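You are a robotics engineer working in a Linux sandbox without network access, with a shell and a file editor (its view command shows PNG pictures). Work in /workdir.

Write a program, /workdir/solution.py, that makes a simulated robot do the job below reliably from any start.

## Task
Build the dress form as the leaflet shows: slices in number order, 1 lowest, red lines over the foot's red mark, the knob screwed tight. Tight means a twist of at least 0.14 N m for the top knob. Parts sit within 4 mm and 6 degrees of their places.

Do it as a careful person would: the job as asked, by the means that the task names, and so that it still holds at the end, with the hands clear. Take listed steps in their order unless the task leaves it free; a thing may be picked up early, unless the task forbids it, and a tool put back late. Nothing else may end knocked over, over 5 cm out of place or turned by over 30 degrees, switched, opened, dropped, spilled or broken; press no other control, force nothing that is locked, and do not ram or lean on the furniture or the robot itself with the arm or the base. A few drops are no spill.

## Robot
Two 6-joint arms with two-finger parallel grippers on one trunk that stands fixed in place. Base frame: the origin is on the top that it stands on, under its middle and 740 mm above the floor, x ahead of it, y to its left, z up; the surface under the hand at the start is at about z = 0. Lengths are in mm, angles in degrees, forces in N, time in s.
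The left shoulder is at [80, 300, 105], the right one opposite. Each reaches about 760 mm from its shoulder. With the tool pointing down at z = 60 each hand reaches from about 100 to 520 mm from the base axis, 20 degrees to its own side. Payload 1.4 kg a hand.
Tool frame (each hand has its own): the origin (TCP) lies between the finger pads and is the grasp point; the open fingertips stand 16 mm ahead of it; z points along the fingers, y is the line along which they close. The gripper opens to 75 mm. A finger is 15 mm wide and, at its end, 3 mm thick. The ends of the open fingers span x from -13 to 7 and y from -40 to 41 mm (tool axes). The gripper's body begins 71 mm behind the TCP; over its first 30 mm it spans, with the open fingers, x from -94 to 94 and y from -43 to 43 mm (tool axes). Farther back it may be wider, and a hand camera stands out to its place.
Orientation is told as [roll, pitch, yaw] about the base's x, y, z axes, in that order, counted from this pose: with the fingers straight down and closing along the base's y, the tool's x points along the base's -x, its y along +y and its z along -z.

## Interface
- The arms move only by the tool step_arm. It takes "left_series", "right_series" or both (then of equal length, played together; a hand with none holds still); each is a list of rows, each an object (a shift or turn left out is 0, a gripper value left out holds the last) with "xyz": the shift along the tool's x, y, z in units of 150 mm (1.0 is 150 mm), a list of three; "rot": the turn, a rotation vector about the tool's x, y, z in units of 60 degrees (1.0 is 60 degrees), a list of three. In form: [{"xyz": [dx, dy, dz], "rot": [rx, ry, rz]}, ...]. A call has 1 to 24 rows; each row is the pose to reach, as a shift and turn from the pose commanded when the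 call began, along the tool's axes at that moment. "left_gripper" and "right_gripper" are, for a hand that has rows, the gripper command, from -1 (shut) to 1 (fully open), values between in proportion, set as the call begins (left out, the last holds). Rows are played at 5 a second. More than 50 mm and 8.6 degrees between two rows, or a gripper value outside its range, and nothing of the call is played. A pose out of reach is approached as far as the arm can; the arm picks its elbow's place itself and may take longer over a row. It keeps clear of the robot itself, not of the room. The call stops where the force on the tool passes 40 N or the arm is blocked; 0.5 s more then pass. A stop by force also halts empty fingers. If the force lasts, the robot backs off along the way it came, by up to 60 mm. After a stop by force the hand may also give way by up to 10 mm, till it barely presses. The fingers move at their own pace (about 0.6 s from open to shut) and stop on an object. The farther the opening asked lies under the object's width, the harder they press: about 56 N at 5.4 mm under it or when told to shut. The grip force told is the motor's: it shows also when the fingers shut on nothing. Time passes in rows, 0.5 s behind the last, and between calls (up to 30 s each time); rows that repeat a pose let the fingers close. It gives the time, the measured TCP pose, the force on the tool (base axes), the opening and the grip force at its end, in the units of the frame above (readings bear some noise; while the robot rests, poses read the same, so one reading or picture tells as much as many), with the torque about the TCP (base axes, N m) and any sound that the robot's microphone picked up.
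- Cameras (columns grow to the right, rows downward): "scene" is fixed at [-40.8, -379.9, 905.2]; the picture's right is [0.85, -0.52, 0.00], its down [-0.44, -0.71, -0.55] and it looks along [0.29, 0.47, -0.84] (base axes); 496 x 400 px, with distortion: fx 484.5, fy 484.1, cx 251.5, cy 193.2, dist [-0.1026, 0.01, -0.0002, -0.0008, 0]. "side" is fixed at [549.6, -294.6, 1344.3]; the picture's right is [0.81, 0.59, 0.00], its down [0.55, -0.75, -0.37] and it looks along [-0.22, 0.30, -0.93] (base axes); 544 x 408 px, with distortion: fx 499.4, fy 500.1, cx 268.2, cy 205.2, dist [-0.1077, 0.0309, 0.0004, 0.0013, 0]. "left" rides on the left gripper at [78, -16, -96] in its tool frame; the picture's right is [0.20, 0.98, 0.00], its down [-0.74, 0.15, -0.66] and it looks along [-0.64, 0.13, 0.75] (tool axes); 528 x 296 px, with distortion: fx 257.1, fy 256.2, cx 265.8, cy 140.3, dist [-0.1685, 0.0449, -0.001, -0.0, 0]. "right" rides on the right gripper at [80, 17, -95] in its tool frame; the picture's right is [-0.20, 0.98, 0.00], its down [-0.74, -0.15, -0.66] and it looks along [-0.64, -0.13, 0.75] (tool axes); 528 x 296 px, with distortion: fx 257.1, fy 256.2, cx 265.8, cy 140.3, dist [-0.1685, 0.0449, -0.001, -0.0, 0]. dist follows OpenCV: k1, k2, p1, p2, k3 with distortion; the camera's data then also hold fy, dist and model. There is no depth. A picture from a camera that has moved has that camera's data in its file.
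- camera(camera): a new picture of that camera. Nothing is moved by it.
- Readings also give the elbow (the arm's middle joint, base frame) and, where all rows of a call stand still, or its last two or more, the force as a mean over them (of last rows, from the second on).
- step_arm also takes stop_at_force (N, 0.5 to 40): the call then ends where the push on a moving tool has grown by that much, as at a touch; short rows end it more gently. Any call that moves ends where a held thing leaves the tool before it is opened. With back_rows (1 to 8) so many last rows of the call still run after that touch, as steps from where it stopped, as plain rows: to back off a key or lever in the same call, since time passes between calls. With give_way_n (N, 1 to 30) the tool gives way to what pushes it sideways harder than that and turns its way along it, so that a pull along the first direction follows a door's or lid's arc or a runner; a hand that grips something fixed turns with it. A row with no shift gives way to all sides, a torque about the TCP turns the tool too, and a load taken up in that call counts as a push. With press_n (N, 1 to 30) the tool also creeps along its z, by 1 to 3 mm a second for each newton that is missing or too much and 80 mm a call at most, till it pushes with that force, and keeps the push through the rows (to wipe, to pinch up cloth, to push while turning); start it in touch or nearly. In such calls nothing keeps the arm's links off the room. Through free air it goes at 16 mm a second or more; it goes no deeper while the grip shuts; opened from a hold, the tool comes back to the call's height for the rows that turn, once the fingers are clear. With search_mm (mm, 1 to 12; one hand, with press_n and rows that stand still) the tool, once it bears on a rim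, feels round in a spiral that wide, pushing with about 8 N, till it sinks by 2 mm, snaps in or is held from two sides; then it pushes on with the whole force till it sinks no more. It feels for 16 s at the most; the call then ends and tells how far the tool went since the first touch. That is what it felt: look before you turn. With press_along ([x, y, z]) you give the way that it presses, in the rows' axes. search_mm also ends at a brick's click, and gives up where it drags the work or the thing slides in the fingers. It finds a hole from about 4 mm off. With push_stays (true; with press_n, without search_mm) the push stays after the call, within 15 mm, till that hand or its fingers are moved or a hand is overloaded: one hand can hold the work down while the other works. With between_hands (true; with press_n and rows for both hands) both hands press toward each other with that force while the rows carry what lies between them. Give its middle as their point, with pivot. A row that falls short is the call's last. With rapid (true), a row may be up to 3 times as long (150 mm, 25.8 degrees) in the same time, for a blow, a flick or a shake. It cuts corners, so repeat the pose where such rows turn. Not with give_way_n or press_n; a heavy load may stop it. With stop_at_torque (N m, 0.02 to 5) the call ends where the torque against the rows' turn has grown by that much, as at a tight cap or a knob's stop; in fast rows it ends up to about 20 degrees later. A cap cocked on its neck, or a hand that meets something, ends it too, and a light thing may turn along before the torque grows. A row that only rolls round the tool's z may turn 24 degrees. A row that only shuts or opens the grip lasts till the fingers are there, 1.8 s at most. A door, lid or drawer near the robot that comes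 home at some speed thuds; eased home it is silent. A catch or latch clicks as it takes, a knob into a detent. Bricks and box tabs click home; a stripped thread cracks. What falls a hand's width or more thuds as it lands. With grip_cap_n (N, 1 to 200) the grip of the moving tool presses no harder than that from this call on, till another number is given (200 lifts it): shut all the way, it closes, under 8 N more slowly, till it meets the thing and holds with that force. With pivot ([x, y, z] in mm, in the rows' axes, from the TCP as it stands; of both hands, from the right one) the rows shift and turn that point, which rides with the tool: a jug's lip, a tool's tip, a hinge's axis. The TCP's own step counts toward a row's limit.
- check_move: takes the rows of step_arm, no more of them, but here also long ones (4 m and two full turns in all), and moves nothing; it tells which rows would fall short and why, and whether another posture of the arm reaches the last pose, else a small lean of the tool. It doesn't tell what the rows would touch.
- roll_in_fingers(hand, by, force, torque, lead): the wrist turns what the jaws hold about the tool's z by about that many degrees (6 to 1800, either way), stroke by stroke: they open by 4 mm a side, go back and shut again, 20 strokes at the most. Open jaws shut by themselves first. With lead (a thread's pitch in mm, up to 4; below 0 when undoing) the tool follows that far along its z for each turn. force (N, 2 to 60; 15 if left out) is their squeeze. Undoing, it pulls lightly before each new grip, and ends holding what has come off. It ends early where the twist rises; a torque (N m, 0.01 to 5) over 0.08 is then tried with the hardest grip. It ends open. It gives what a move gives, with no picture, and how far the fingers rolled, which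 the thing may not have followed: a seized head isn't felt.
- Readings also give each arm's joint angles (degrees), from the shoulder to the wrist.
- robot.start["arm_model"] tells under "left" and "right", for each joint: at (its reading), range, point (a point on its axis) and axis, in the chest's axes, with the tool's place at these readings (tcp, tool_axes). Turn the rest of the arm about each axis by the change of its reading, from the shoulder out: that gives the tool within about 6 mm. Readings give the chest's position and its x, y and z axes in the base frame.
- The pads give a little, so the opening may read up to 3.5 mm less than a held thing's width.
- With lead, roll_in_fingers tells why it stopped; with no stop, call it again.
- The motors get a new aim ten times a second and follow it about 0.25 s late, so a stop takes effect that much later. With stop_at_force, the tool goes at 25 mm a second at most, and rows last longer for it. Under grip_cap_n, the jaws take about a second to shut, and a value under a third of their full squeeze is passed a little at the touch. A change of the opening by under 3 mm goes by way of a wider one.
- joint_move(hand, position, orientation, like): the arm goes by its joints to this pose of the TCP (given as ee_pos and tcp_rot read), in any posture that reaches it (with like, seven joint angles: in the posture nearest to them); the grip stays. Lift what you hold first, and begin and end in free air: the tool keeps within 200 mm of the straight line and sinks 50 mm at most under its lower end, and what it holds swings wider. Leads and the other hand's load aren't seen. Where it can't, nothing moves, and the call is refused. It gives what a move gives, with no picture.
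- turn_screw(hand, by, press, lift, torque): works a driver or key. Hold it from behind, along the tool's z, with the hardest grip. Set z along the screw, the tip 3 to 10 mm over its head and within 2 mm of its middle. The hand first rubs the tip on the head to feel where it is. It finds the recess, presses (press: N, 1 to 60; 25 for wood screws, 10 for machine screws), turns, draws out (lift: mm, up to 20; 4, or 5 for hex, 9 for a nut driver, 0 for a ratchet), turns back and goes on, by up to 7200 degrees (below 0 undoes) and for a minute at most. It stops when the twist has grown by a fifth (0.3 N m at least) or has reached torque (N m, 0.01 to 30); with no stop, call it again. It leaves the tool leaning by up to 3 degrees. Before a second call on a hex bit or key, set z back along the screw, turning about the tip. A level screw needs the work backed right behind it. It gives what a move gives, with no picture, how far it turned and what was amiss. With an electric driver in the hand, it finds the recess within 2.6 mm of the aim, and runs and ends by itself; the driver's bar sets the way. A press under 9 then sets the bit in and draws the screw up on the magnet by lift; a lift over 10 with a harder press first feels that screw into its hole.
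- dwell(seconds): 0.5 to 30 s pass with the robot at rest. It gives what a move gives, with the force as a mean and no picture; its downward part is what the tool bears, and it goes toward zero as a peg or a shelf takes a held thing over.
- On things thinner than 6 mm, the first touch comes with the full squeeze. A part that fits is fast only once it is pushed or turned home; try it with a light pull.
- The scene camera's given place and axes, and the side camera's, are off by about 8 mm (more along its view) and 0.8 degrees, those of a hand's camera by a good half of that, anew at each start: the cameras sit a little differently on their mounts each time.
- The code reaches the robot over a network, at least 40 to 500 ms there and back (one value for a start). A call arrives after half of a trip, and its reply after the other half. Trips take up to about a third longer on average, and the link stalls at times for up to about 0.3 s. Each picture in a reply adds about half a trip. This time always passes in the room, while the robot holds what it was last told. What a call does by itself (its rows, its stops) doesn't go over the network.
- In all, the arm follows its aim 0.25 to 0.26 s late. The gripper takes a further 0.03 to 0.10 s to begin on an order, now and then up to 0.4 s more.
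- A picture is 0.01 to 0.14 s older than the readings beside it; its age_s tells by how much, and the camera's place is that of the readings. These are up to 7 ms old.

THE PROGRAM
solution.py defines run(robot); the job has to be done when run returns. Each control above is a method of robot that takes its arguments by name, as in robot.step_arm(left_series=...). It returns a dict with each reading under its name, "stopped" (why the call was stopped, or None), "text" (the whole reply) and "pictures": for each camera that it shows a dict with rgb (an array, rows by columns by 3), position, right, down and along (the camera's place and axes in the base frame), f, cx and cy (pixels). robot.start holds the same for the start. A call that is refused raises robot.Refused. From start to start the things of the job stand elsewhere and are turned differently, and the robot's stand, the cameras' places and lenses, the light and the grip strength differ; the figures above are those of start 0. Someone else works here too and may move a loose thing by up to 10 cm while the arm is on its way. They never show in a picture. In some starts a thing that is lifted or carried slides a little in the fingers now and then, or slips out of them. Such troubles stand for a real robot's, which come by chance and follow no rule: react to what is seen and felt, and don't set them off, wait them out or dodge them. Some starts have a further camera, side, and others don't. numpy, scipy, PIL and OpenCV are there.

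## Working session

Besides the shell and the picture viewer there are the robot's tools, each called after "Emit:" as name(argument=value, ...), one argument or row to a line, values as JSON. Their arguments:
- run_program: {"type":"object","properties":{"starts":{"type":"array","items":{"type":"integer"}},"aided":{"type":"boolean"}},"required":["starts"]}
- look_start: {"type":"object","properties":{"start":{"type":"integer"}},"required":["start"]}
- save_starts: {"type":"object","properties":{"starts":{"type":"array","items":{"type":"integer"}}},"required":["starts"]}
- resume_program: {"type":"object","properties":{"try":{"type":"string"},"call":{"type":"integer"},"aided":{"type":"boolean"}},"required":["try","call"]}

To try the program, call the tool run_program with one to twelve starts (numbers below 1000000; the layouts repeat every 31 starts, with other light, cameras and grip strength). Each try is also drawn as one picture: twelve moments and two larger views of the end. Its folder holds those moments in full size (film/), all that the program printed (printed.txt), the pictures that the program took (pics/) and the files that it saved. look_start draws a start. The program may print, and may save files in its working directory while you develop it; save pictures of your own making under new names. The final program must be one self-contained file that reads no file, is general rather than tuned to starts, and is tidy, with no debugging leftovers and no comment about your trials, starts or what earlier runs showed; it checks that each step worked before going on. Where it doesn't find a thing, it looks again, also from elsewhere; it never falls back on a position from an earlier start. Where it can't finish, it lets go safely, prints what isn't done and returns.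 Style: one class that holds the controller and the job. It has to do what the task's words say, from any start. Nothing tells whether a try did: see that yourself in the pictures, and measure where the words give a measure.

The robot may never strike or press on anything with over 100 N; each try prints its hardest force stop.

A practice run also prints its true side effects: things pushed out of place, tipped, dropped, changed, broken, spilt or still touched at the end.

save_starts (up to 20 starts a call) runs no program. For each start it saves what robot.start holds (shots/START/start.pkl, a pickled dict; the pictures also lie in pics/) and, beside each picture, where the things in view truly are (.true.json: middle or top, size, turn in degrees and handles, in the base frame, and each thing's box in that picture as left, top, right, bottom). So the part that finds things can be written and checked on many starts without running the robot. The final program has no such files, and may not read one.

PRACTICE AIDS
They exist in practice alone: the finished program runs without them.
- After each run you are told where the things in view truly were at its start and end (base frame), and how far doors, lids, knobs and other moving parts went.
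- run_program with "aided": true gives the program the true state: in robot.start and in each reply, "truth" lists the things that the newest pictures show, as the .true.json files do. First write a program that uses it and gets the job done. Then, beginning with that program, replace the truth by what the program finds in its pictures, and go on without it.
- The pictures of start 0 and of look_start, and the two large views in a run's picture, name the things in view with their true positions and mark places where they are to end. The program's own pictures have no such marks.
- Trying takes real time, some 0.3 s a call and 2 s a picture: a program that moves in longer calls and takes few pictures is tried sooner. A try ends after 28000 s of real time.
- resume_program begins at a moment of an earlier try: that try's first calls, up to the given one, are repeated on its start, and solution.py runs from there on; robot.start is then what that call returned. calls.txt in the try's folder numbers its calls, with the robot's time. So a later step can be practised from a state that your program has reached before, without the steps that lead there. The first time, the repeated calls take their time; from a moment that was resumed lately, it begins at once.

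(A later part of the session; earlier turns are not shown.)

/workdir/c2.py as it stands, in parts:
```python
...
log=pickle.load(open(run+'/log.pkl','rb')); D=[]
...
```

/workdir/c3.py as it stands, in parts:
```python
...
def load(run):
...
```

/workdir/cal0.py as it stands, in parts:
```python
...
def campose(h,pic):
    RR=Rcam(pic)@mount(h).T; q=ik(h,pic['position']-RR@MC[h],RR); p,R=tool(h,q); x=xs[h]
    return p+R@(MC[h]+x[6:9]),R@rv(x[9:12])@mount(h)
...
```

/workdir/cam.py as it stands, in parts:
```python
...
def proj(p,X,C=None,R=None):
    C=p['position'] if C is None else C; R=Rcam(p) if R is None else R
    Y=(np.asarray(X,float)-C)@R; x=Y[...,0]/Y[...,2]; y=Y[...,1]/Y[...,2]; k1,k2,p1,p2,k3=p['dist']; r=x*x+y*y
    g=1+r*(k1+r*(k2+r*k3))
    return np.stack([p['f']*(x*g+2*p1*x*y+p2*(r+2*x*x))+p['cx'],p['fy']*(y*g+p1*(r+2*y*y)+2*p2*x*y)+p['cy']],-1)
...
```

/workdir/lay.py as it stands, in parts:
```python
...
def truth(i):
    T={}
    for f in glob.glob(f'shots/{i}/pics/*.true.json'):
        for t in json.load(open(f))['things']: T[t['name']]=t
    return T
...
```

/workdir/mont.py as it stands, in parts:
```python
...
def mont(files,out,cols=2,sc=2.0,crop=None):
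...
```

```bash
cd /workdir && cat gat.py && cat mock.py && cat cam.py && cat c3.py && cat lay.py
```

```text
ROOM_CORNER=np.array([-200.,-900,0]); ROOM_CELL=8
SURVEY=[[45,-10,82,80,60,100],[25,5,65,82,45,95],[0,-12,90,80,45,105],[-25,5,70,80,40,100],[-50,-10,85,80,45,95],[-75,10,65,80,40,100],
   [-60,-5,80,80,135,-105],[-40,10,62,80,135,-100],[-15,-10,85,80,135,-100],[10,5,65,82,140,-95],[35,-5,80,80,135,-105],[55,10,62,82,135,-100]]
MC=np.array([78.5,-16.3,-96])
class Exp:
#ARM
    def __init__(self,robot):
        self.robot=robot; self.reading=dict(robot.start); self.way={h:np.zeros(6) for h in SIDE}; self.random=np.random.default_rng(0)
        self.log=[]; self.T={}; self.cal=False
        X,Y,Z=np.meshgrid(np.arange(-200,900,8),np.arange(-900,1000,8),np.arange(0,420,8),indexing='ij'); self.G=X,Y,Z
        self.room=np.maximum(Z-270,150-np.hypot(X-60,np.abs(Y)-300))
    def errors(self,h): x=xs[h]; return np.r_[x[:12],x[30:36],x[12:30]]*self.cal
    def load_balls(self,h): return None
    def posts(self,skip):
        P=[[60,300,55,150],[60,-300,55,150],[-5,0,40,1000],[0,0,55,90]]
        for n,t in self.T.items():
            if n in skip or 'rail' in n: continue
            c=t['centre']; a,b,hh=t['size']
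            if 'foot' in n: P+=[[c[0],c[1],53,14],[c[0],c[1],7,252]]
            else: P+=[[*(np.array(c)+rot(2,t['yaw'])@[k*(a-b)/2,0,0])[:2],b/2+1,hh] for k in(-1,0,1)]
        return np.array(P,float)
    def cam(self,c,tag):
        r=self.robot.camera(camera=c); self.log.append((tag,dict({k:v for k,v in self.reading.items() if k.startswith(('left_','right_'))},way=dict(self.way),pictures=r['pictures']))); return r
    def rise(self,hand,height):
        here,axes=self.pose(hand); radial=bearing(here-[60,300*SIDE[hand],0])
        leans=rot(2,radial)@rot(1,-np.arange(0,70.))@rot(2,-radial)@axes
        path=[self.joints(hand)]
        for z in np.linspace(here[2],height,int((height-here[2])/20)+2)[1:]:
            q=self.joints_for(hand,np.r_[here[:2],z],leans)
            path.extend(self.rows_between(hand,path[-1],q[np.argmax(np.minimum(self.joint_room(q),4))],30))
        self.play(hand,path[1:],0)
    def view(self,h,target,dist):
        hd,t=[a.ravel() for a in np.meshgrid(np.arange(-110,111,10.)+bearing(target-[60,300*SIDE[h],0]),np.arange(-25,46,5.))]
        R=hand_axes(hd,t); ray=np.array([-0.45,0.1*SIDE[h],0.887]); P=target-apply(R,dist*ray+MC*[1,SIDE[h],1])
        q=self.joints_for(h,P,R); k=self.joint_room(q)>4
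        if k.any(): k[k]=self.clearance(h,q[k],0)>12
        return [(h,a,b,c) for a,b,c in zip(hd[k],t[k],q[k])]
    def main(self):
        for h in SIDE: self.rise(h,315)
        for h in('right','left'):
            for q in SURVEY:
                self.travel(h,np.array(q,float)); self.cam(h,'survey')
            self.travel(h,np.array([-60,-30,90,60,90,0.]))
        return
        for w in(15,30,45,60,75,0):
            for h in SIDE: self.grip(h,w); self.cam(h,'fingers')
        X,Y,Z=self.G; self.cal=True; self.T={t['name']:t for t in self.robot.start['truth']}
        occ=((X-520+0.09*(Y-100)>Z*0.53)&(Z<270)&(Y>-160)&(Y<290))|((Y<-255)&(X>200)&(Z<48))
        self.room=ndimage.distance_transform_edt(~occ)*8-4
        for h in SIDE:
            for n,t in self.T.items():
                if 'rail' in n or (t['centre'][1]>60)!=(h=='left'): continue
                c=np.r_[t['centre'][:2],10.]
                c[2]=t['size'][2]/2+2 if 'foot' not in n else 10; d=250 if 'foot' in n else 170 if 'stem' in n or 'knob' in n else 160
                V=self.view(h,c,d+15); L=[v for v in self.view(h,c,d) if 30<=v[2]<=40]
                W=[min(V,key=lambda v:v[2])] if V else []
                if L:
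                    a=[v[1] for v in L]; W+=[min(L,key=lambda v:abs(v[1]-b)) for b in np.linspace(min(a),max(a),3)]
                print(n,[(int(v[1]),int(v[2])) for v in W])
                for v in W:
                    try: self.travel(h,v[3]); self.cam(h,'part '+n)
                    except Trouble as e: print(e)
            self.travel(h,np.array([-60,-30,90,60,90,0.]))
def run(robot):
    import pickle
    e=Exp(robot)
    try: e.main()
    finally: pickle.dump(e.log,open('log.pkl','wb'))
"kinematic stand-in for dry runs"
import pickle,numpy as np
from kin import *
class Mock:
    class Refused(Exception): pass
    def __init__(s,i):
        s.start=pickle.load(open(f'shots/{i}/start.pkl','rb')); s.st={k:v for k,v in s.start.items() if k.startswith(('left_','right_'))}; s.t=0; s.n=0
        from lay import truth
        s.start['truth']=list(truth(i).values())
    def rep(s,**k): return dict(s.st,t=s.t,stopped=None,text='',pictures={},truth=s.start['truth'],**k)
    def step_arm(s,**k):
        s.n+=1; ex={}
        for h in SG:
            if h+'_series' not in k: continue
            rows=k[h+'_series']; assert 1<=len(rows)<=24
            p0=np.array(s.st[h+'_ee_pos']);R=Rot.from_euler('xyz',s.st[h+'_tcp_rot'],degrees=True).as_matrix()@R0; lp,lR=p0,R
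            for r in rows:
                p=p0+R@np.array(r['xyz'])*150; RR=R@Rot.from_rotvec(np.array(r['rot'])*60,degrees=True).as_matrix()
                f=3 if k.get('rapid') else 1; assert np.linalg.norm(p-lp)<50*f and Rot.from_matrix(lR.T@RR).magnitude()<np.radians(8.6*f),'row too long'
                if margin(ik(h,p,RR))<0: ex={'out of reach':1}; print('MOCK out of reach',h,p.round(),ik(h,p,RR)); break
                lp,lR=p,RR
            s.t+=0.5+len(rows)/5
            s.st[h+'_ee_pos']=list(lp); s.st[h+'_tcp_rot']=list(Rot.from_matrix(lR@R0).as_euler('xyz',degrees=True))
            if h+'_gripper' in k: s.st[h+'_grip_width']=(k[h+'_gripper']+1)*37.5
        return s.rep(**ex)
    def dwell(s,**k): return s.rep()
    def camera(s,camera): return dict(stopped=None,text='',pictures={camera:s.start['pictures'][camera]},truth=s.start['truth'])
    def joint_move(s,hand,position,orientation,**k):
        s.st[hand+'_ee_pos']=position; s.st[hand+'_tcp_rot']=orientation; return s.rep()
import numpy as np,cv2,pickle
from kin import *
def Rcam(p): 
    M=np.array([p['right'],p['down'],p['along']]).T
    u,_,v=np.linalg.svd(M); return u@v
def proj(p,X,C=None,R=None):
    C=p['position'] if C is None else C; R=Rcam(p) if R is None else R
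    Y=(np.asarray(X,float)-C)@R; x=Y[...,0]/Y[...,2]; y=Y[...,1]/Y[...,2]; k1,k2,p1,p2,k3=p['dist']; r=x*x+y*y
    g=1+r*(k1+r*(k2+r*k3))
    return np.stack([p['f']*(x*g+2*p1*x*y+p2*(r+2*x*x))+p['cx'],p['fy']*(y*g+p1*(r+2*y*y)+2*p2*x*y)+p['cy']],-1)
def rays(p,uv):
    K=np.array([[p['f'],0,p['cx']],[0,p['fy'],p['cy']],[0,0,1]])
    u=cv2.undistortPointsIter(np.asarray(uv,float).reshape(-1,1,2),K,np.array(p['dist']),None,None,(3,30,1e-9)).reshape(-1,2)
    return np.c_[u,np.ones(len(u))]
def holes(rgb):
    g=rgb[...,0].astype(np.float32)*0.5+rgb[...,1]*0.5
    cl=cv2.morphologyEx(g,cv2.MORPH_CLOSE,np.ones((11,11),np.uint8))
    d=(cl-g)/(cl+1)
    m=((d>0.45)&(cl>150)).astype(np.uint8)
    n,lab,st,ce=cv2.connectedComponentsWithStats(m)
    out=[]
    for i in range(1,n):
        x,y,w,h,a=st[i]
        if a<6 or a<0.5*w*h or max(w,h)>11 or d[lab==i].max()<0.6: continue
        mm=cv2.dilate((lab==i).astype(np.uint8),np.ones((3,3),np.uint8))>0
        ys,xs=np.nonzero(mm); wt=np.clip(d[mm]-0.15,0,1)
        out.append([(xs*wt).sum()/wt.sum(),(ys*wt).sum()/wt.sum()])
    return np.array(out)
from cal0 import *
from lay import truth
import sys,glob
np.set_printoptions(precision=2,suppress=True,linewidth=200)
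exec(open('src/a_head.py').read()); exec('class A:\n'+open('src/c_arm.py').read()); a=A()
MCn=np.array([78.5,-16.3,-96])
def load(run):
    T=truth(int(run.split('start')[1])%31); off={'six':2.2,'seven':2.6,'eight':2.2}
    X=np.array([np.r_[t['centre'][:2],17]+rot(2,t['yaw'])@[0,off.get(n.split()[1],0),0] for n,t in T.items() if 'slice' in n],float)
    D=[]
    for tag,e in pickle.load(open(run+'/log.pkl','rb')):
        if not e['pictures'] or tag in('fingers','side'): continue
        h=list(e['pictures'])[0]; p=e['pictures'][h]; pp,RR=np.array(e[h+'_ee_pos']),rmat(e[h+'_tcp_rot'])
        D.append(dict(h=h,p=p,U=holes(p['rgb']).reshape(-1,2),mc=RR.T@(p['position']-pp),way=e['way'][h],tag=tag))
    for h in SIDE:
        DD=[d for d in D if d['h']==h]
        if not DD: continue
        mc=np.mean([d['mc'] for d in DD],0)
        for d in DD:
            RR=Rcam(d['p'])@mount(h).T; d['q']=a.nominal_joints(h,d['p']['position']-RR@mc,RR); d['mc']=mc
    return X,D
def cp(d,x):
    p,R,_,_=a.true_chain(d['h'],d['q'],x,d['way']); return p+apply(R,MCn*[1,SIDE[d['h']],1]+x[...,6:9]),R@from_rotvec(x[...,9:12])@mount(d['h'])
def pj(d,x,X):
    C,R=cp(d,x); Y=(X-C[...,None,:])@R; uv=proj(d['p'],Y,np.zeros(3),np.eye(3)); uv[Y[...,2]<0.55*length(Y)]=1e4; return uv
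def fit(X,DD,sig,x=None):
    if x is None:
        S=np.zeros((30000,36)); S[:,3:6]=np.random.default_rng(0).normal(0,4.5,(30000,3)); sc=0
        for d in DD[:6]:
            if len(d['U']): sc=sc+np.exp(-length(pj(d,S,X)[:,:,None]-d['U']).min(-1)**2/50).sum(-1)
        x=S[np.argmax(sc)]
    for thr in(14,8,5,3,3,3):
        J=[];r=[];who=[]
        for k,d in enumerate(DD):
            if not len(d['U']): continue
            P=pj(d,np.vstack([x,x+np.eye(36)*1e-3]),X); dd=length(P[0][:,None]-d['U']); i=np.nonzero(dd.min(1)<thr)[0]
            J.append(((P[1:,i]-P[0,i])/1e-3).reshape(36,-1).T); r.append((d['U'][dd.argmin(1)[i]]-P[0,i]).ravel()); who+=[k]*2*len(i)
        J=np.vstack(J);r=np.concatenate(r); dx=np.zeros(36)
        for it in range(8):
            w=1/(1+((r-J@dx)/(thr/4))**2)/0.3**2; H=J.T@(J*w[:,None])+np.diag(1/sig**2); dx=np.linalg.solve(H,J.T@(w*r)-x/sig**2)
        x=x+dx; r=r-J@dx
    return x,r,np.array(who),np.sqrt(np.diag(np.linalg.inv(H)))
if __name__=='__main__':
  for run in sys.argv[1:]:
    X,D=load(run)
    for h in SIDE:
        DD=[d for d in D if d['h']==h and d['tag']=='survey']
        if sum(len(d['U']) for d in DD)<10: continue
        sig=ARM_ERRORS.copy(); sig[3:6]=4; sig[21:24]=1.5; sig[33:]=0.5
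        x,r,who,sd=fit(X,DD,sig)
        print(run[-7:],h,len(r)//2,'rms',r.std().round(2),np.bincount(who)//2,'mc',DD[0]['mc'],'\n  off',x[:6],'mount',x[6:12],'base',x[12:17],'\n  sag',x[19:24],'play',x[24:30],'gplay',x[31:])
import json,glob,pickle,numpy as np
def truth(i):
    T={}
    for f in glob.glob(f'shots/{i}/pics/*.true.json'):
        for t in json.load(open(f))['things']: T[t['name']]=t
    return T
if __name__=='__main__':
    import collections
    A=collections.defaultdict(list)
    for i in range(31):
        T=truth(i); s=pickle.load(open(f'shots/{i}/start.pkl','rb'))
        print(i,len(T),list(s['pictures']),s['left_ee_pos'],s['right_ee_pos'],s['left_tcp_rot'],T.get('dress form foot',{}).get('centre'),T.get('dress form foot',{}).get('yaw'),s['pictures']['scene']['position'])
        for n,t in T.items(): A[n].append(t['centre']+[t['yaw'],t['tilt']]+t['size'])
    np.set_printoptions(linewidth=200,suppress=True)
    for n,a in A.items():
        a=np.array(a); print(n,len(a),a.min(0),a.max(0))
```

```bash
cd /workdir && cat mont.py && cat cal0.py && ls runs runs/010_start0/pics | head -150 | tr '\n' ' '
```

```text
import sys,cv2,numpy as np
def mont(files,out,cols=2,sc=2.0,crop=None):
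    ims=[]
    for f in files:
        im=cv2.imread(f) if isinstance(f,str) else f
        if crop: im=im[crop[1]:crop[3],crop[0]:crop[2]]
        im=cv2.resize(im,None,fx=sc,fy=sc,interpolation=cv2.INTER_CUBIC)
        if isinstance(f,str): cv2.putText(im,f.split('/')[-1][:-4],(3,14),0,0.5,(0,255,0),1)
        ims.append(im)
    H=max(i.shape[0] for i in ims);W=max(i.shape[1] for i in ims)
    ims=[cv2.copyMakeBorder(i,0,H-i.shape[0],0,W-i.shape[1],0) for i in ims]
    while len(ims)%cols: ims.append(np.zeros_like(ims[0]))
    cv2.imwrite(out,np.vstack([np.hstack(ims[r:r+cols]) for r in range(0,len(ims),cols)]))
if __name__=='__main__':
    mont(sys.argv[3:],'v/a.png',int(sys.argv[1]),float(sys.argv[2]))
from cam import *
def rmat(rpy): return Rot.from_euler('xyz',rpy,degrees=True).as_matrix()@R0
rv=lambda w:Rot.from_rotvec(w,degrees=True).as_matrix()
xs=pickle.load(open('cal0.pkl','rb'))
src=open('c2.py').read(); exec(src[src.index('def torques'):src.index('prev={}')])
MC={'left':np.array([78.6,-15.5,-96.9]),'right':np.array([79.6,16.4,-94.2])}
def mount(h):
    s=SG[h]; M=np.array([[0.2027*s,0.9792,0],[-0.7385,0.153*s,-0.6567],[-0.643,0.133*s,0.7542]]).T; u,_,v=np.linalg.svd(M); return u@v
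def tool(h,q):
    x=xs[h]; tau=torques(h,q); q=q+x[:6]+x[12:18]*tau+x[24:30]*np.tanh(tau/0.1)
    p,R=fk(h,q); Rb=rv(x[33:36]); o=np.array([60,300*SG[h],0]); return Rb@(p-o)+o+x[30:33],Rb@R
def campose(h,pic):
    RR=Rcam(pic)@mount(h).T; q=ik(h,pic['position']-RR@MC[h],RR); p,R=tool(h,q); x=xs[h]
    return p+R@(MC[h]+x[6:9]),R@rv(x[9:12])@mount(h)
def rectify(pic,C,R,o,a,b,ra,rb,s):
    A,B=np.meshgrid(np.arange(*ra,1/s),np.arange(*rb,1/s)); X=np.array(o)+A[...,None]*a+B[...,None]*b
    uv=proj(pic,X,C,R).astype(np.float32)
    return cv2.remap(pic['rgb'][...,::-1],uv[...,0],uv[...,1],cv2.INTER_CUBIC)
def grid(im,ra,rb,s,step=20):
    im=im.copy(); ov=im.copy()
    for a in range(int(np.ceil(ra[0]/step))*step,ra[1],step): cv2.line(ov,(int((a-ra[0])*s),0),(int((a-ra[0])*s),9999),(0,255,0),1); cv2.putText(im,str(a),(int((a-ra[0])*s)+1,10),0,.35,(255,0,0))
    for a in range(int(np.ceil(rb[0]/step))*step,rb[1],step): cv2.line(ov,(0,int((a-rb[0])*s)),(9999,int((a-rb[0])*s)),(0,255,0),1); cv2.putText(im,str(a),(1,int((a-rb[0])*s)-1),0,.35,(255,0,0))
    return cv2.addWeighted(im,.75,ov,.25,0)
runs: 003_start3 004_start0 005_start0 006_start0 007_start0 008_start0 009_start0 010_start0 011_start12 011_start13 011_start23 011_start4 011_start5 011_start8 012_start1 012_start12 012_start2 012_start3 012_start43 012_start6 012_start7 013_start12 014_start12  runs/010_start0/pics: 000_left.json 000_left.png 000_right.json 000_right.png 000_scene.json 000_scene.png 000_side.json 000_side.png 005_right.json 005_right.png 008_right.json 008_right.png 010_right.json 010_right.png 012_right.json 012_right.png 015_right.json 015_right.png 017_right.json 017_right.png 021_right.json 021_right.png 024_right.json 024_right.png 026_right.json 026_right.png 028_right.json 028_right.png 031_right.json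 031_right.png 033_right.json 033_right.png 039_left.json 039_left.png 041_left.json 041_left.png 043_left.json 043_left.png 046_left.json 046_left.png 048_left.json 048_left.png 050_left.json 050_left.png 054_left.json 054_left.png 057_left.json 057_left.png 059_left.json 059_left.png 061_left.json 061_left.png 064_left.json 064_left.png 066_left.json 066_left.png 071_left.json 071_left.png 074_right.json 074_right.png 076_left.json 076_left.png 078_right.json 078_right.png 081_left.json 081_left.png 083_right.json 083_right.png 085_left.json 085_left.png 088_right.json 088_right.png 090_left.json 090_left.png 092_right.json 092_right.png 095_left.json 095_left.png 097_right.json 097_right.png 101_left.json 101_left.png 103_left.json 103_left.png 106_left.json 106_left.png 108_left.json 108_left.png 112_left.json 112_left.png 114_left.json 114_left.png 118_left.json 118_left.png 120_left.json 120_left.png 124_left.json 124_left.png 126_left.json 126_left.png 129_left.json 129_left.png 131_left.json 131_left.png 135_left.json 135_left.png 137_left.json 137_left.png 140_left.json 140_left.png 142_left.json 142_left.png 146_left.json 146_left.png 148_left.json 148_left.png 152_left.json 152_left.png 154_left.json 154_left.png 158_left.json 158_left.png 160_left.json 160_left.png 
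```

View /workdir/start0/pics/000_scene.png

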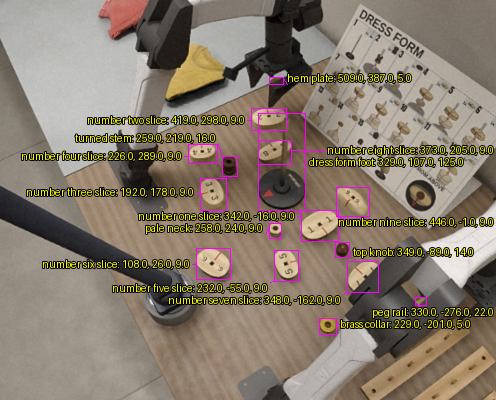

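```bash
cd /workdir && python3 - <<'E'
import pickle,cv2,numpy as np
from mont import mont
L=pickle.load(open('runs/011_start5/log.pkl','rb'))
ims=[list(e['pictures'].values())[0]['rgb'][...,::-1].copy() for t,e in L]
mont(ims,'v/a.png',4,0.9)
L=pickle.load(open('runs/010_start0/log.pkl','rb'))
print([t for t,e in L][24:])
ims=[list(e['pictures'].values())[0]['rgb'][...,::-1].copy() for t,e in L if t=='fingers']
mont([ims[i] for i in (0,2,4,6,8,10)],'v/b.png',2,1.8)
p=list(L[0][1]['pictures'].values())[0]; print({k:v for k,v in p.items() if k!='rgb'})
E
```

```text
['fingers', 'fingers', 'fingers', 'fingers', 'fingers', 'fingers', 'fingers', 'fingers', 'fingers', 'fingers', 'fingers', 'fingers', 'part dress form foot', 'part dress form foot', 'part dress form foot', 'part dress form foot', 'part turned stem', 'part turned stem', 'part turned stem', 'part turned stem', 'part hem plate', 'part hem plate', 'part hem plate', 'part hem plate', 'part number two slice', 'part number two slice', 'part number two slice', 'part number two slice', 'part number three slice', 'part number three slice', 'part number three slice', 'part number three slice', 'part number four slice', 'part number four slice', 'part number four slice', 'part number four slice', 'part number eight slice', 'part number eight slice', 'part number eight slice', 'part number eight slice', 'part number one slice', 'part number one slice', 'part number one slice', 'part number one slice', 'part number five slice', 'part number five slice', 'part number five slice', 'part number five slice', 'part number six slice', 'part number six slice', 'part number six slice', 'part number six slice', 'part number seven slice', 'part number seven slice', 'part number seven slice', 'part number seven slice', 'part number nine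 slice', 'part number nine slice', 'part number nine slice', 'part number nine slice', 'part pale neck', 'part pale neck', 'part pale neck', 'part pale neck', 'part brass collar', 'part brass collar', 'part brass collar', 'part brass collar', 'part top knob', 'part top knob', 'part top knob', 'part top knob']
{'position': array([142.9, -17.8, 446.2]), 'right': array([0.8642, 0.4167, 0.2819]), 'down': array([ 0.4139, -0.9074,  0.0726]), 'along': array([ 0.2861,  0.054 , -0.9567]), 'f': 257.1, 'cx': 265.8, 'cy': 140.3, 'fy': 256.2, 'dist': array([-0.1685,  0.0449, -0.001 , -0.    ,  0.    ]), 'model': 'radial', 'age_s': 0.035}
```

View /workdir/v/a.png

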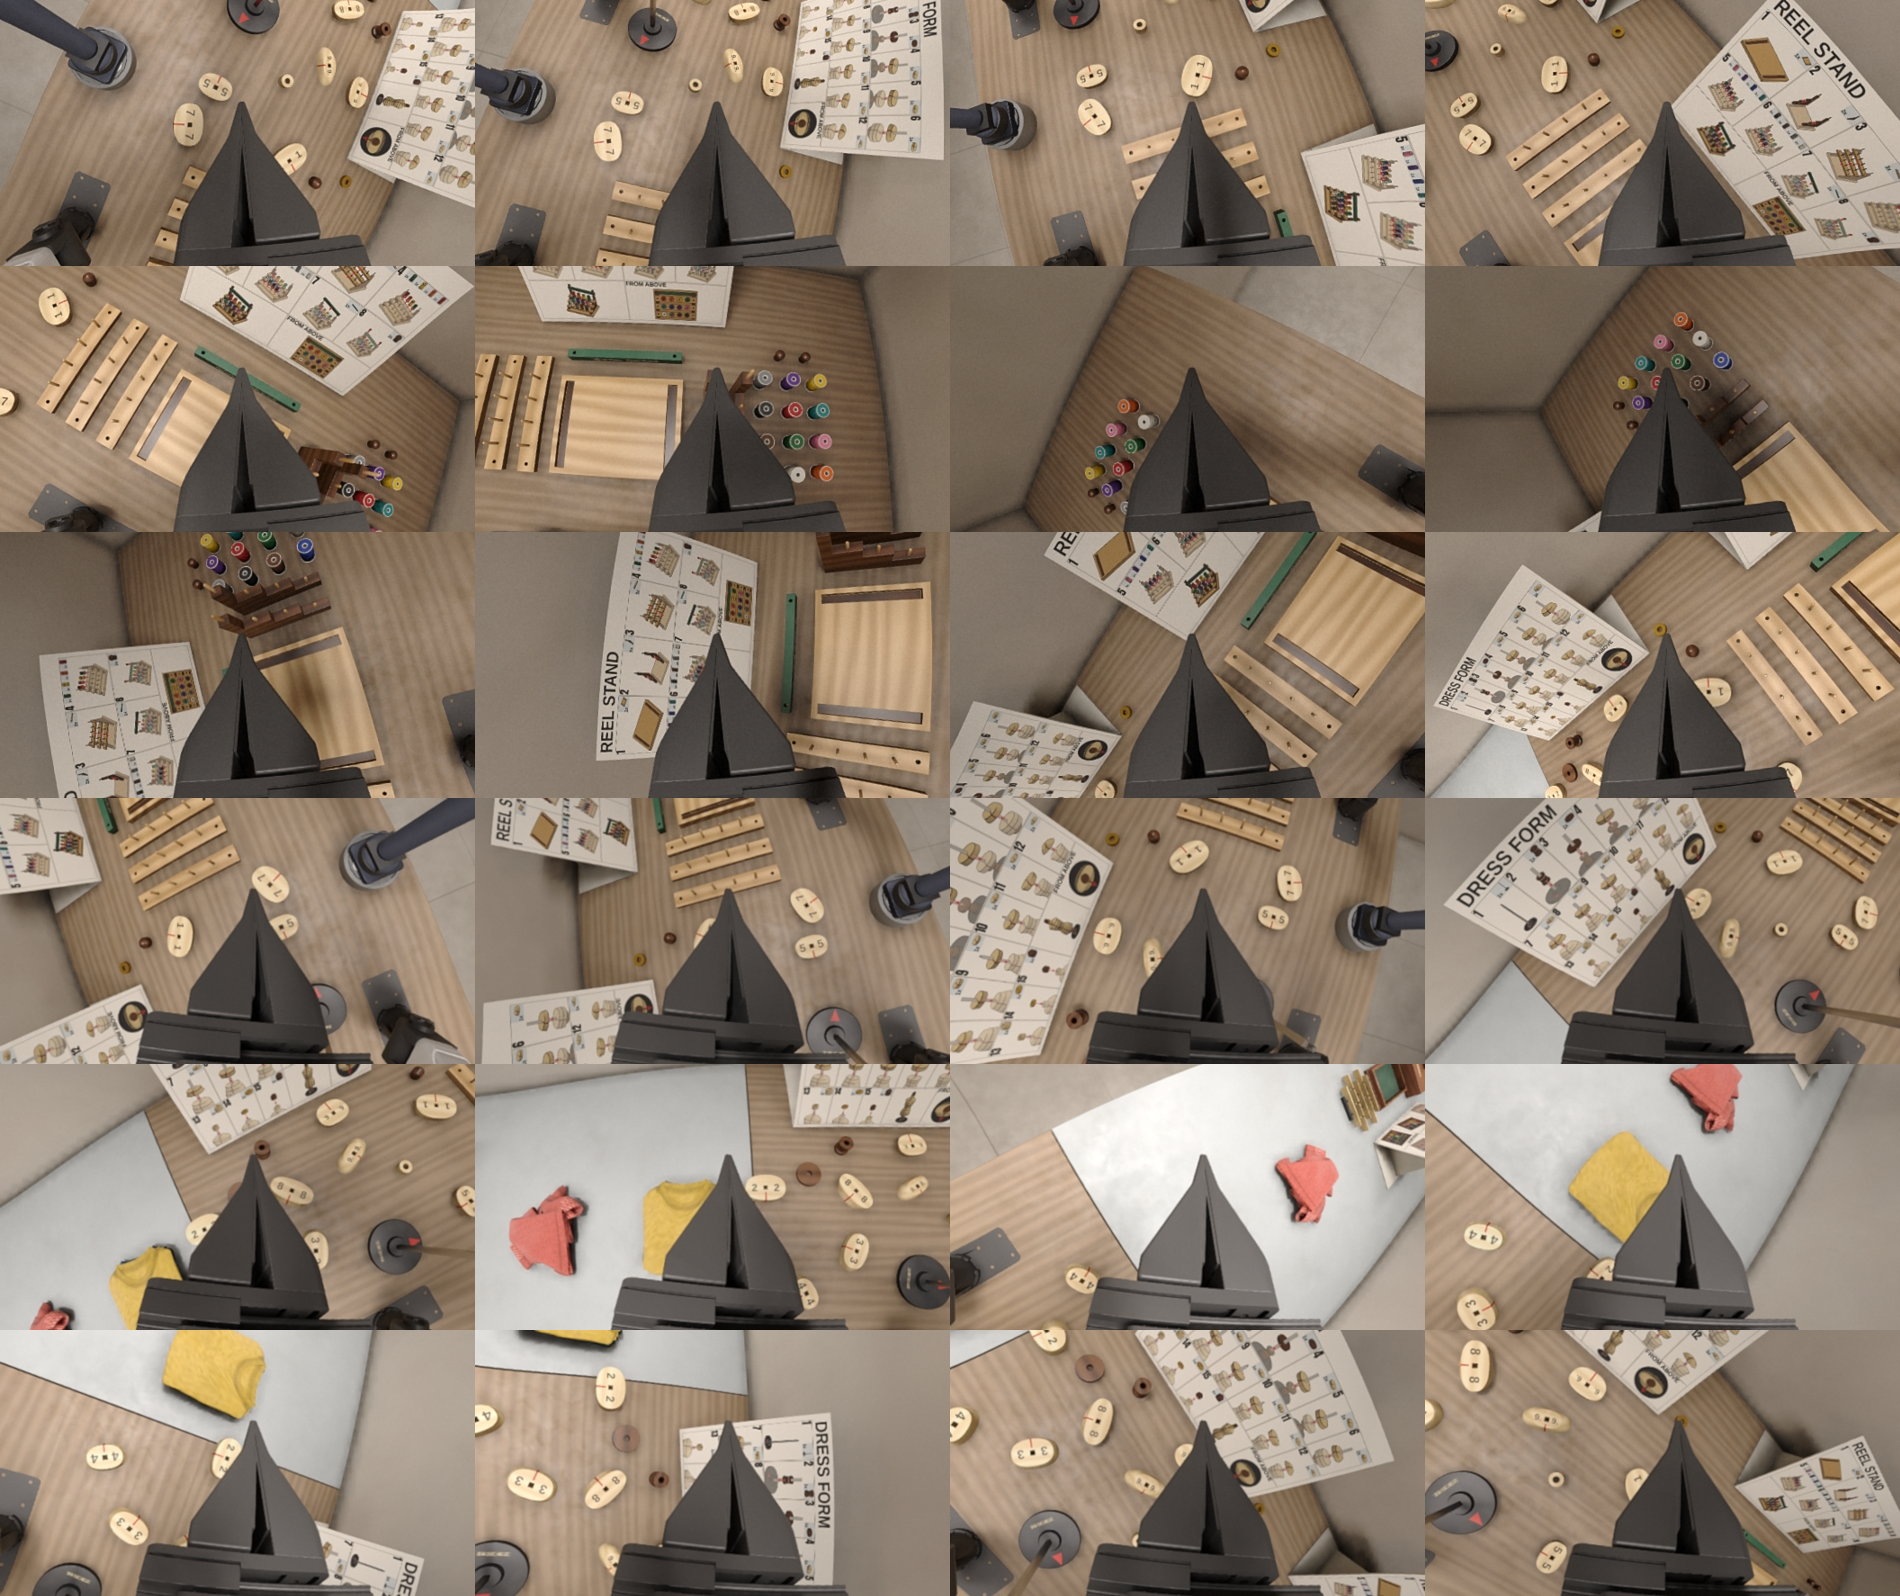

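View /workdir/v/b.png

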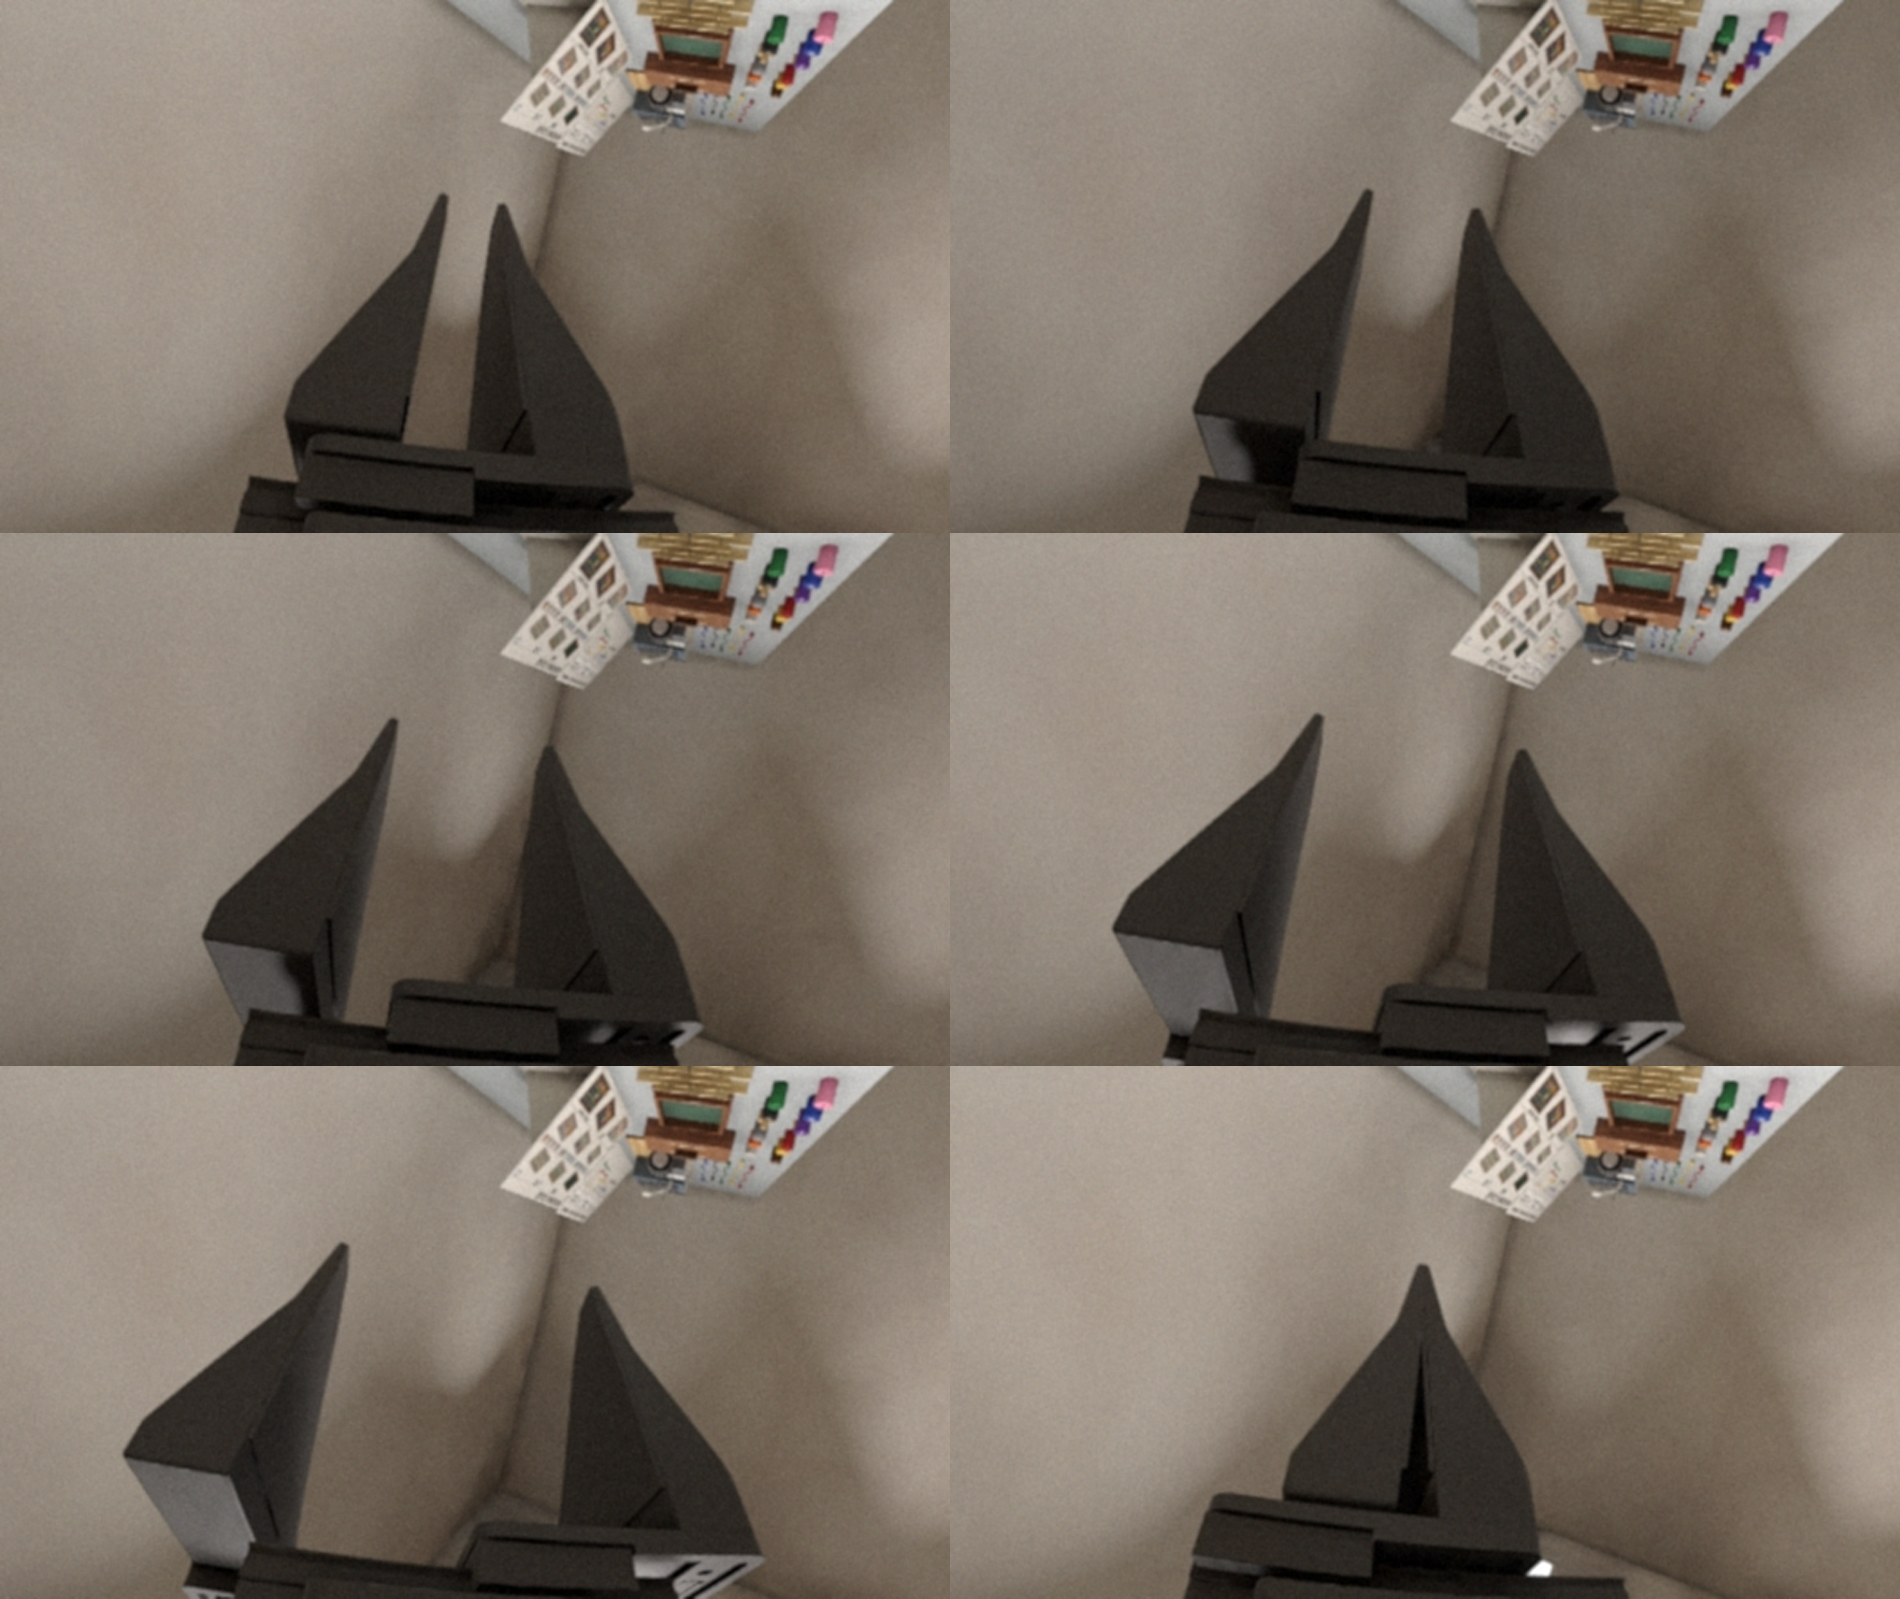

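```bash
cd /workdir && python3 - <<'E'
import pickle,cv2,numpy as np
from mont import mont
L=pickle.load(open('runs/008_start0/log.pkl','rb'))
print([(i,t,list(e['pictures'])) for i,(t,e) in enumerate(L) if e.get('pictures')])
ims=[list(e['pictures'].values())[0]['rgb'][...,::-1].copy() for t,e in L if e.get('pictures') and list(e['pictures'])[0] in('left','right')]
print(len(ims))
mont(ims[:18],'v/a.png',3,1.0)
E
```

```text
[(0, 'pre turned stem', ['left']), (1, 'at turned stem', ['left']), (2, 'shut turned stem', ['left']), (3, 'held turned stem', ['left']), (4, 'high turned stem', ['left']), (5, 'over turned stem', ['left']), (6, 'in turned stem', ['left']), (7, 'side', ['side']), (8, 'in turned stem', ['left']), (9, 'side', ['side']), (10, 'rod', ['left']), (11, 'side', ['side']), (12, 'side', ['side']), (13, 'side', ['side']), (14, 'side', ['side']), (15, 'side', ['side']), (16, 'side', ['side']), (17, 'side', ['side']), (18, 'pre number two slice', ['left']), (19, 'at number two slice', ['left']), (20, 'shut number two slice', ['left']), (21, 'held number two slice', ['left']), (22, 'high number two slice', ['left']), (23, 'over number two slice', ['left']), (24, 'in number two slice', ['left']), (25, 'side', ['side']), (26, 'in number two slice', ['left']), (27, 'side', ['side'])]
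17
```

View /workdir/v/a.png

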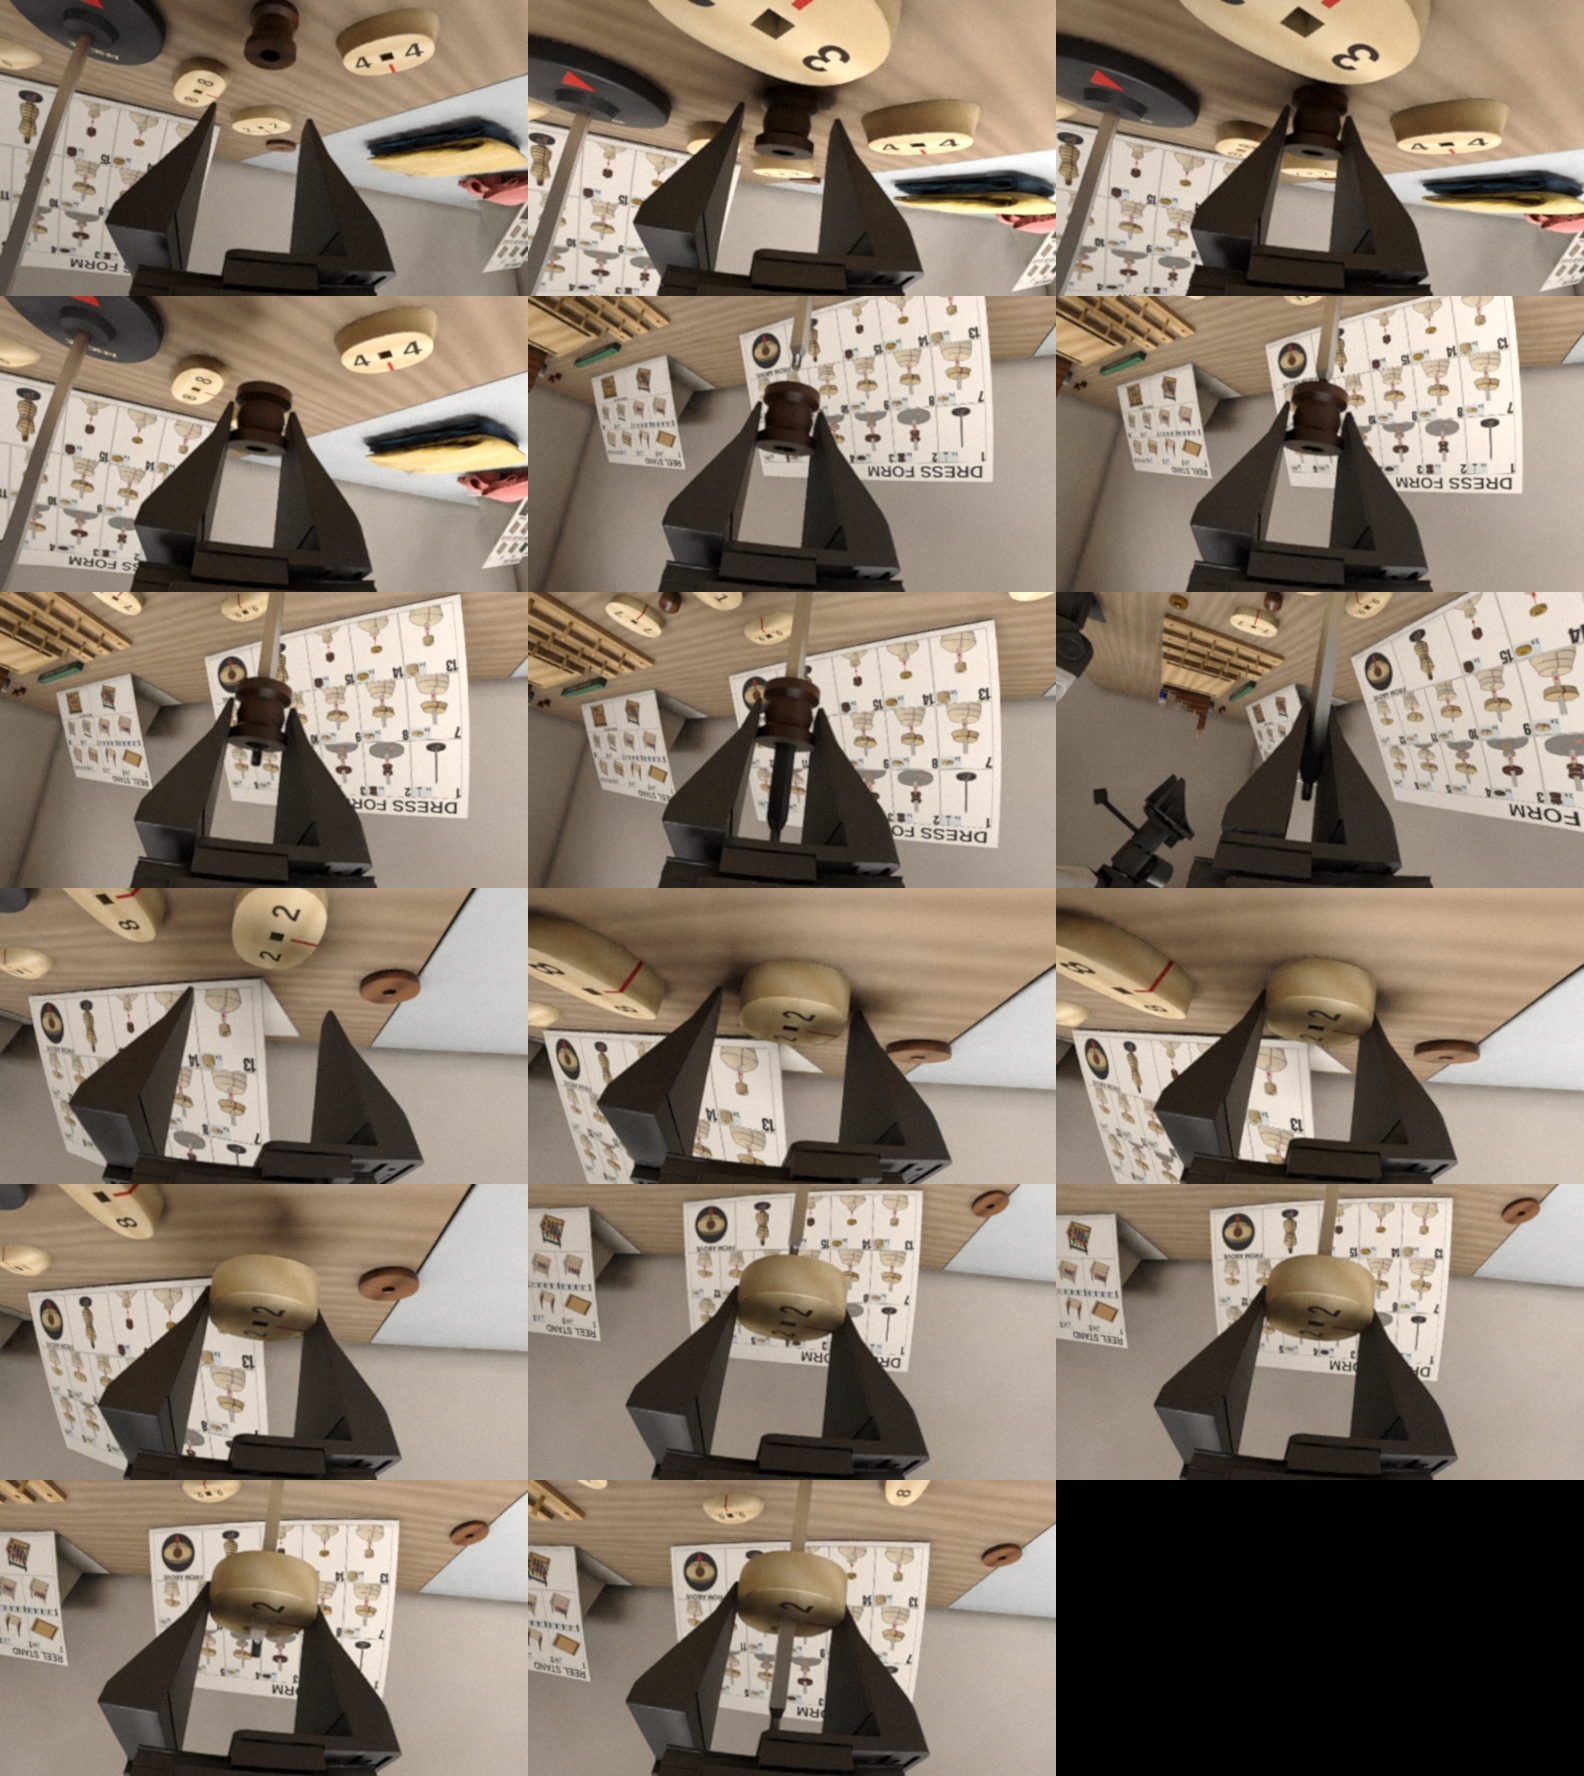

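```bash
cd /workdir && python3 - <<'E'
import pickle,cv2,numpy as np
from cal0 import *
from lay import truth
T=truth(0)
L=pickle.load(open('runs/010_start0/log.pkl','rb'))
ims=[]
for n,r in(('dress form foot',62),('turned stem',28),('hem plate',34),('pale neck',22),('brass collar',22),('top knob',22)):
    row=[]
    for t,e in L:
        if t!='part '+n: continue
        h=list(e['pictures'])[0]; p=e['pictures'][h]; C,R=campose(h,p); c=np.r_[T[n]['centre'][:2],min(T[n]['size'][2]/2,14)]
        u=proj(p,c,C,R); s=r*257/((c-C)@R)[2]*1.1
        M=np.array([[s/130,0,u[0]-s],[0,s/130,u[1]-s]])
        row.append(cv2.warpAffine(p['rgb'][...,::-1],M,(260,260),flags=cv2.INTER_CUBIC|cv2.WARP_INVERSE_MAP)[::-1,::-1])
    ims.append(np.vstack(row[:3]))
im=np.hstack(ims); im=(255*(im/255.)**0.7).astype(np.uint8)
cv2.imwrite('v/a.png',im)
for n,t in T.items(): print(n,t['size'],end='; ')
E
```

```text
dress form foot [106.0, 106.0, 250.0]; turned stem [32.0, 30.0, 32.0]; hem plate [54.0, 51.0, 9.0]; number one slice [86.0, 56.0, 17.0]; number two slice [86.0, 56.0, 17.0]; number three slice [82.0, 54.0, 17.0]; number four slice [70.0, 47.0, 17.0]; number five slice [63.0, 44.0, 17.0]; number six slice [71.0, 52.0, 17.0]; number seven slice [77.0, 54.0, 17.0]; number eight slice [87.0, 52.0, 17.0]; number nine slice [87.0, 42.0, 17.0]; pale neck [26.0, 25.0, 18.0]; brass collar [30.0, 29.0, 9.0]; top knob [26.0, 26.0, 27.0]; peg rail [240.0, 36.0, 44.0]; 
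```

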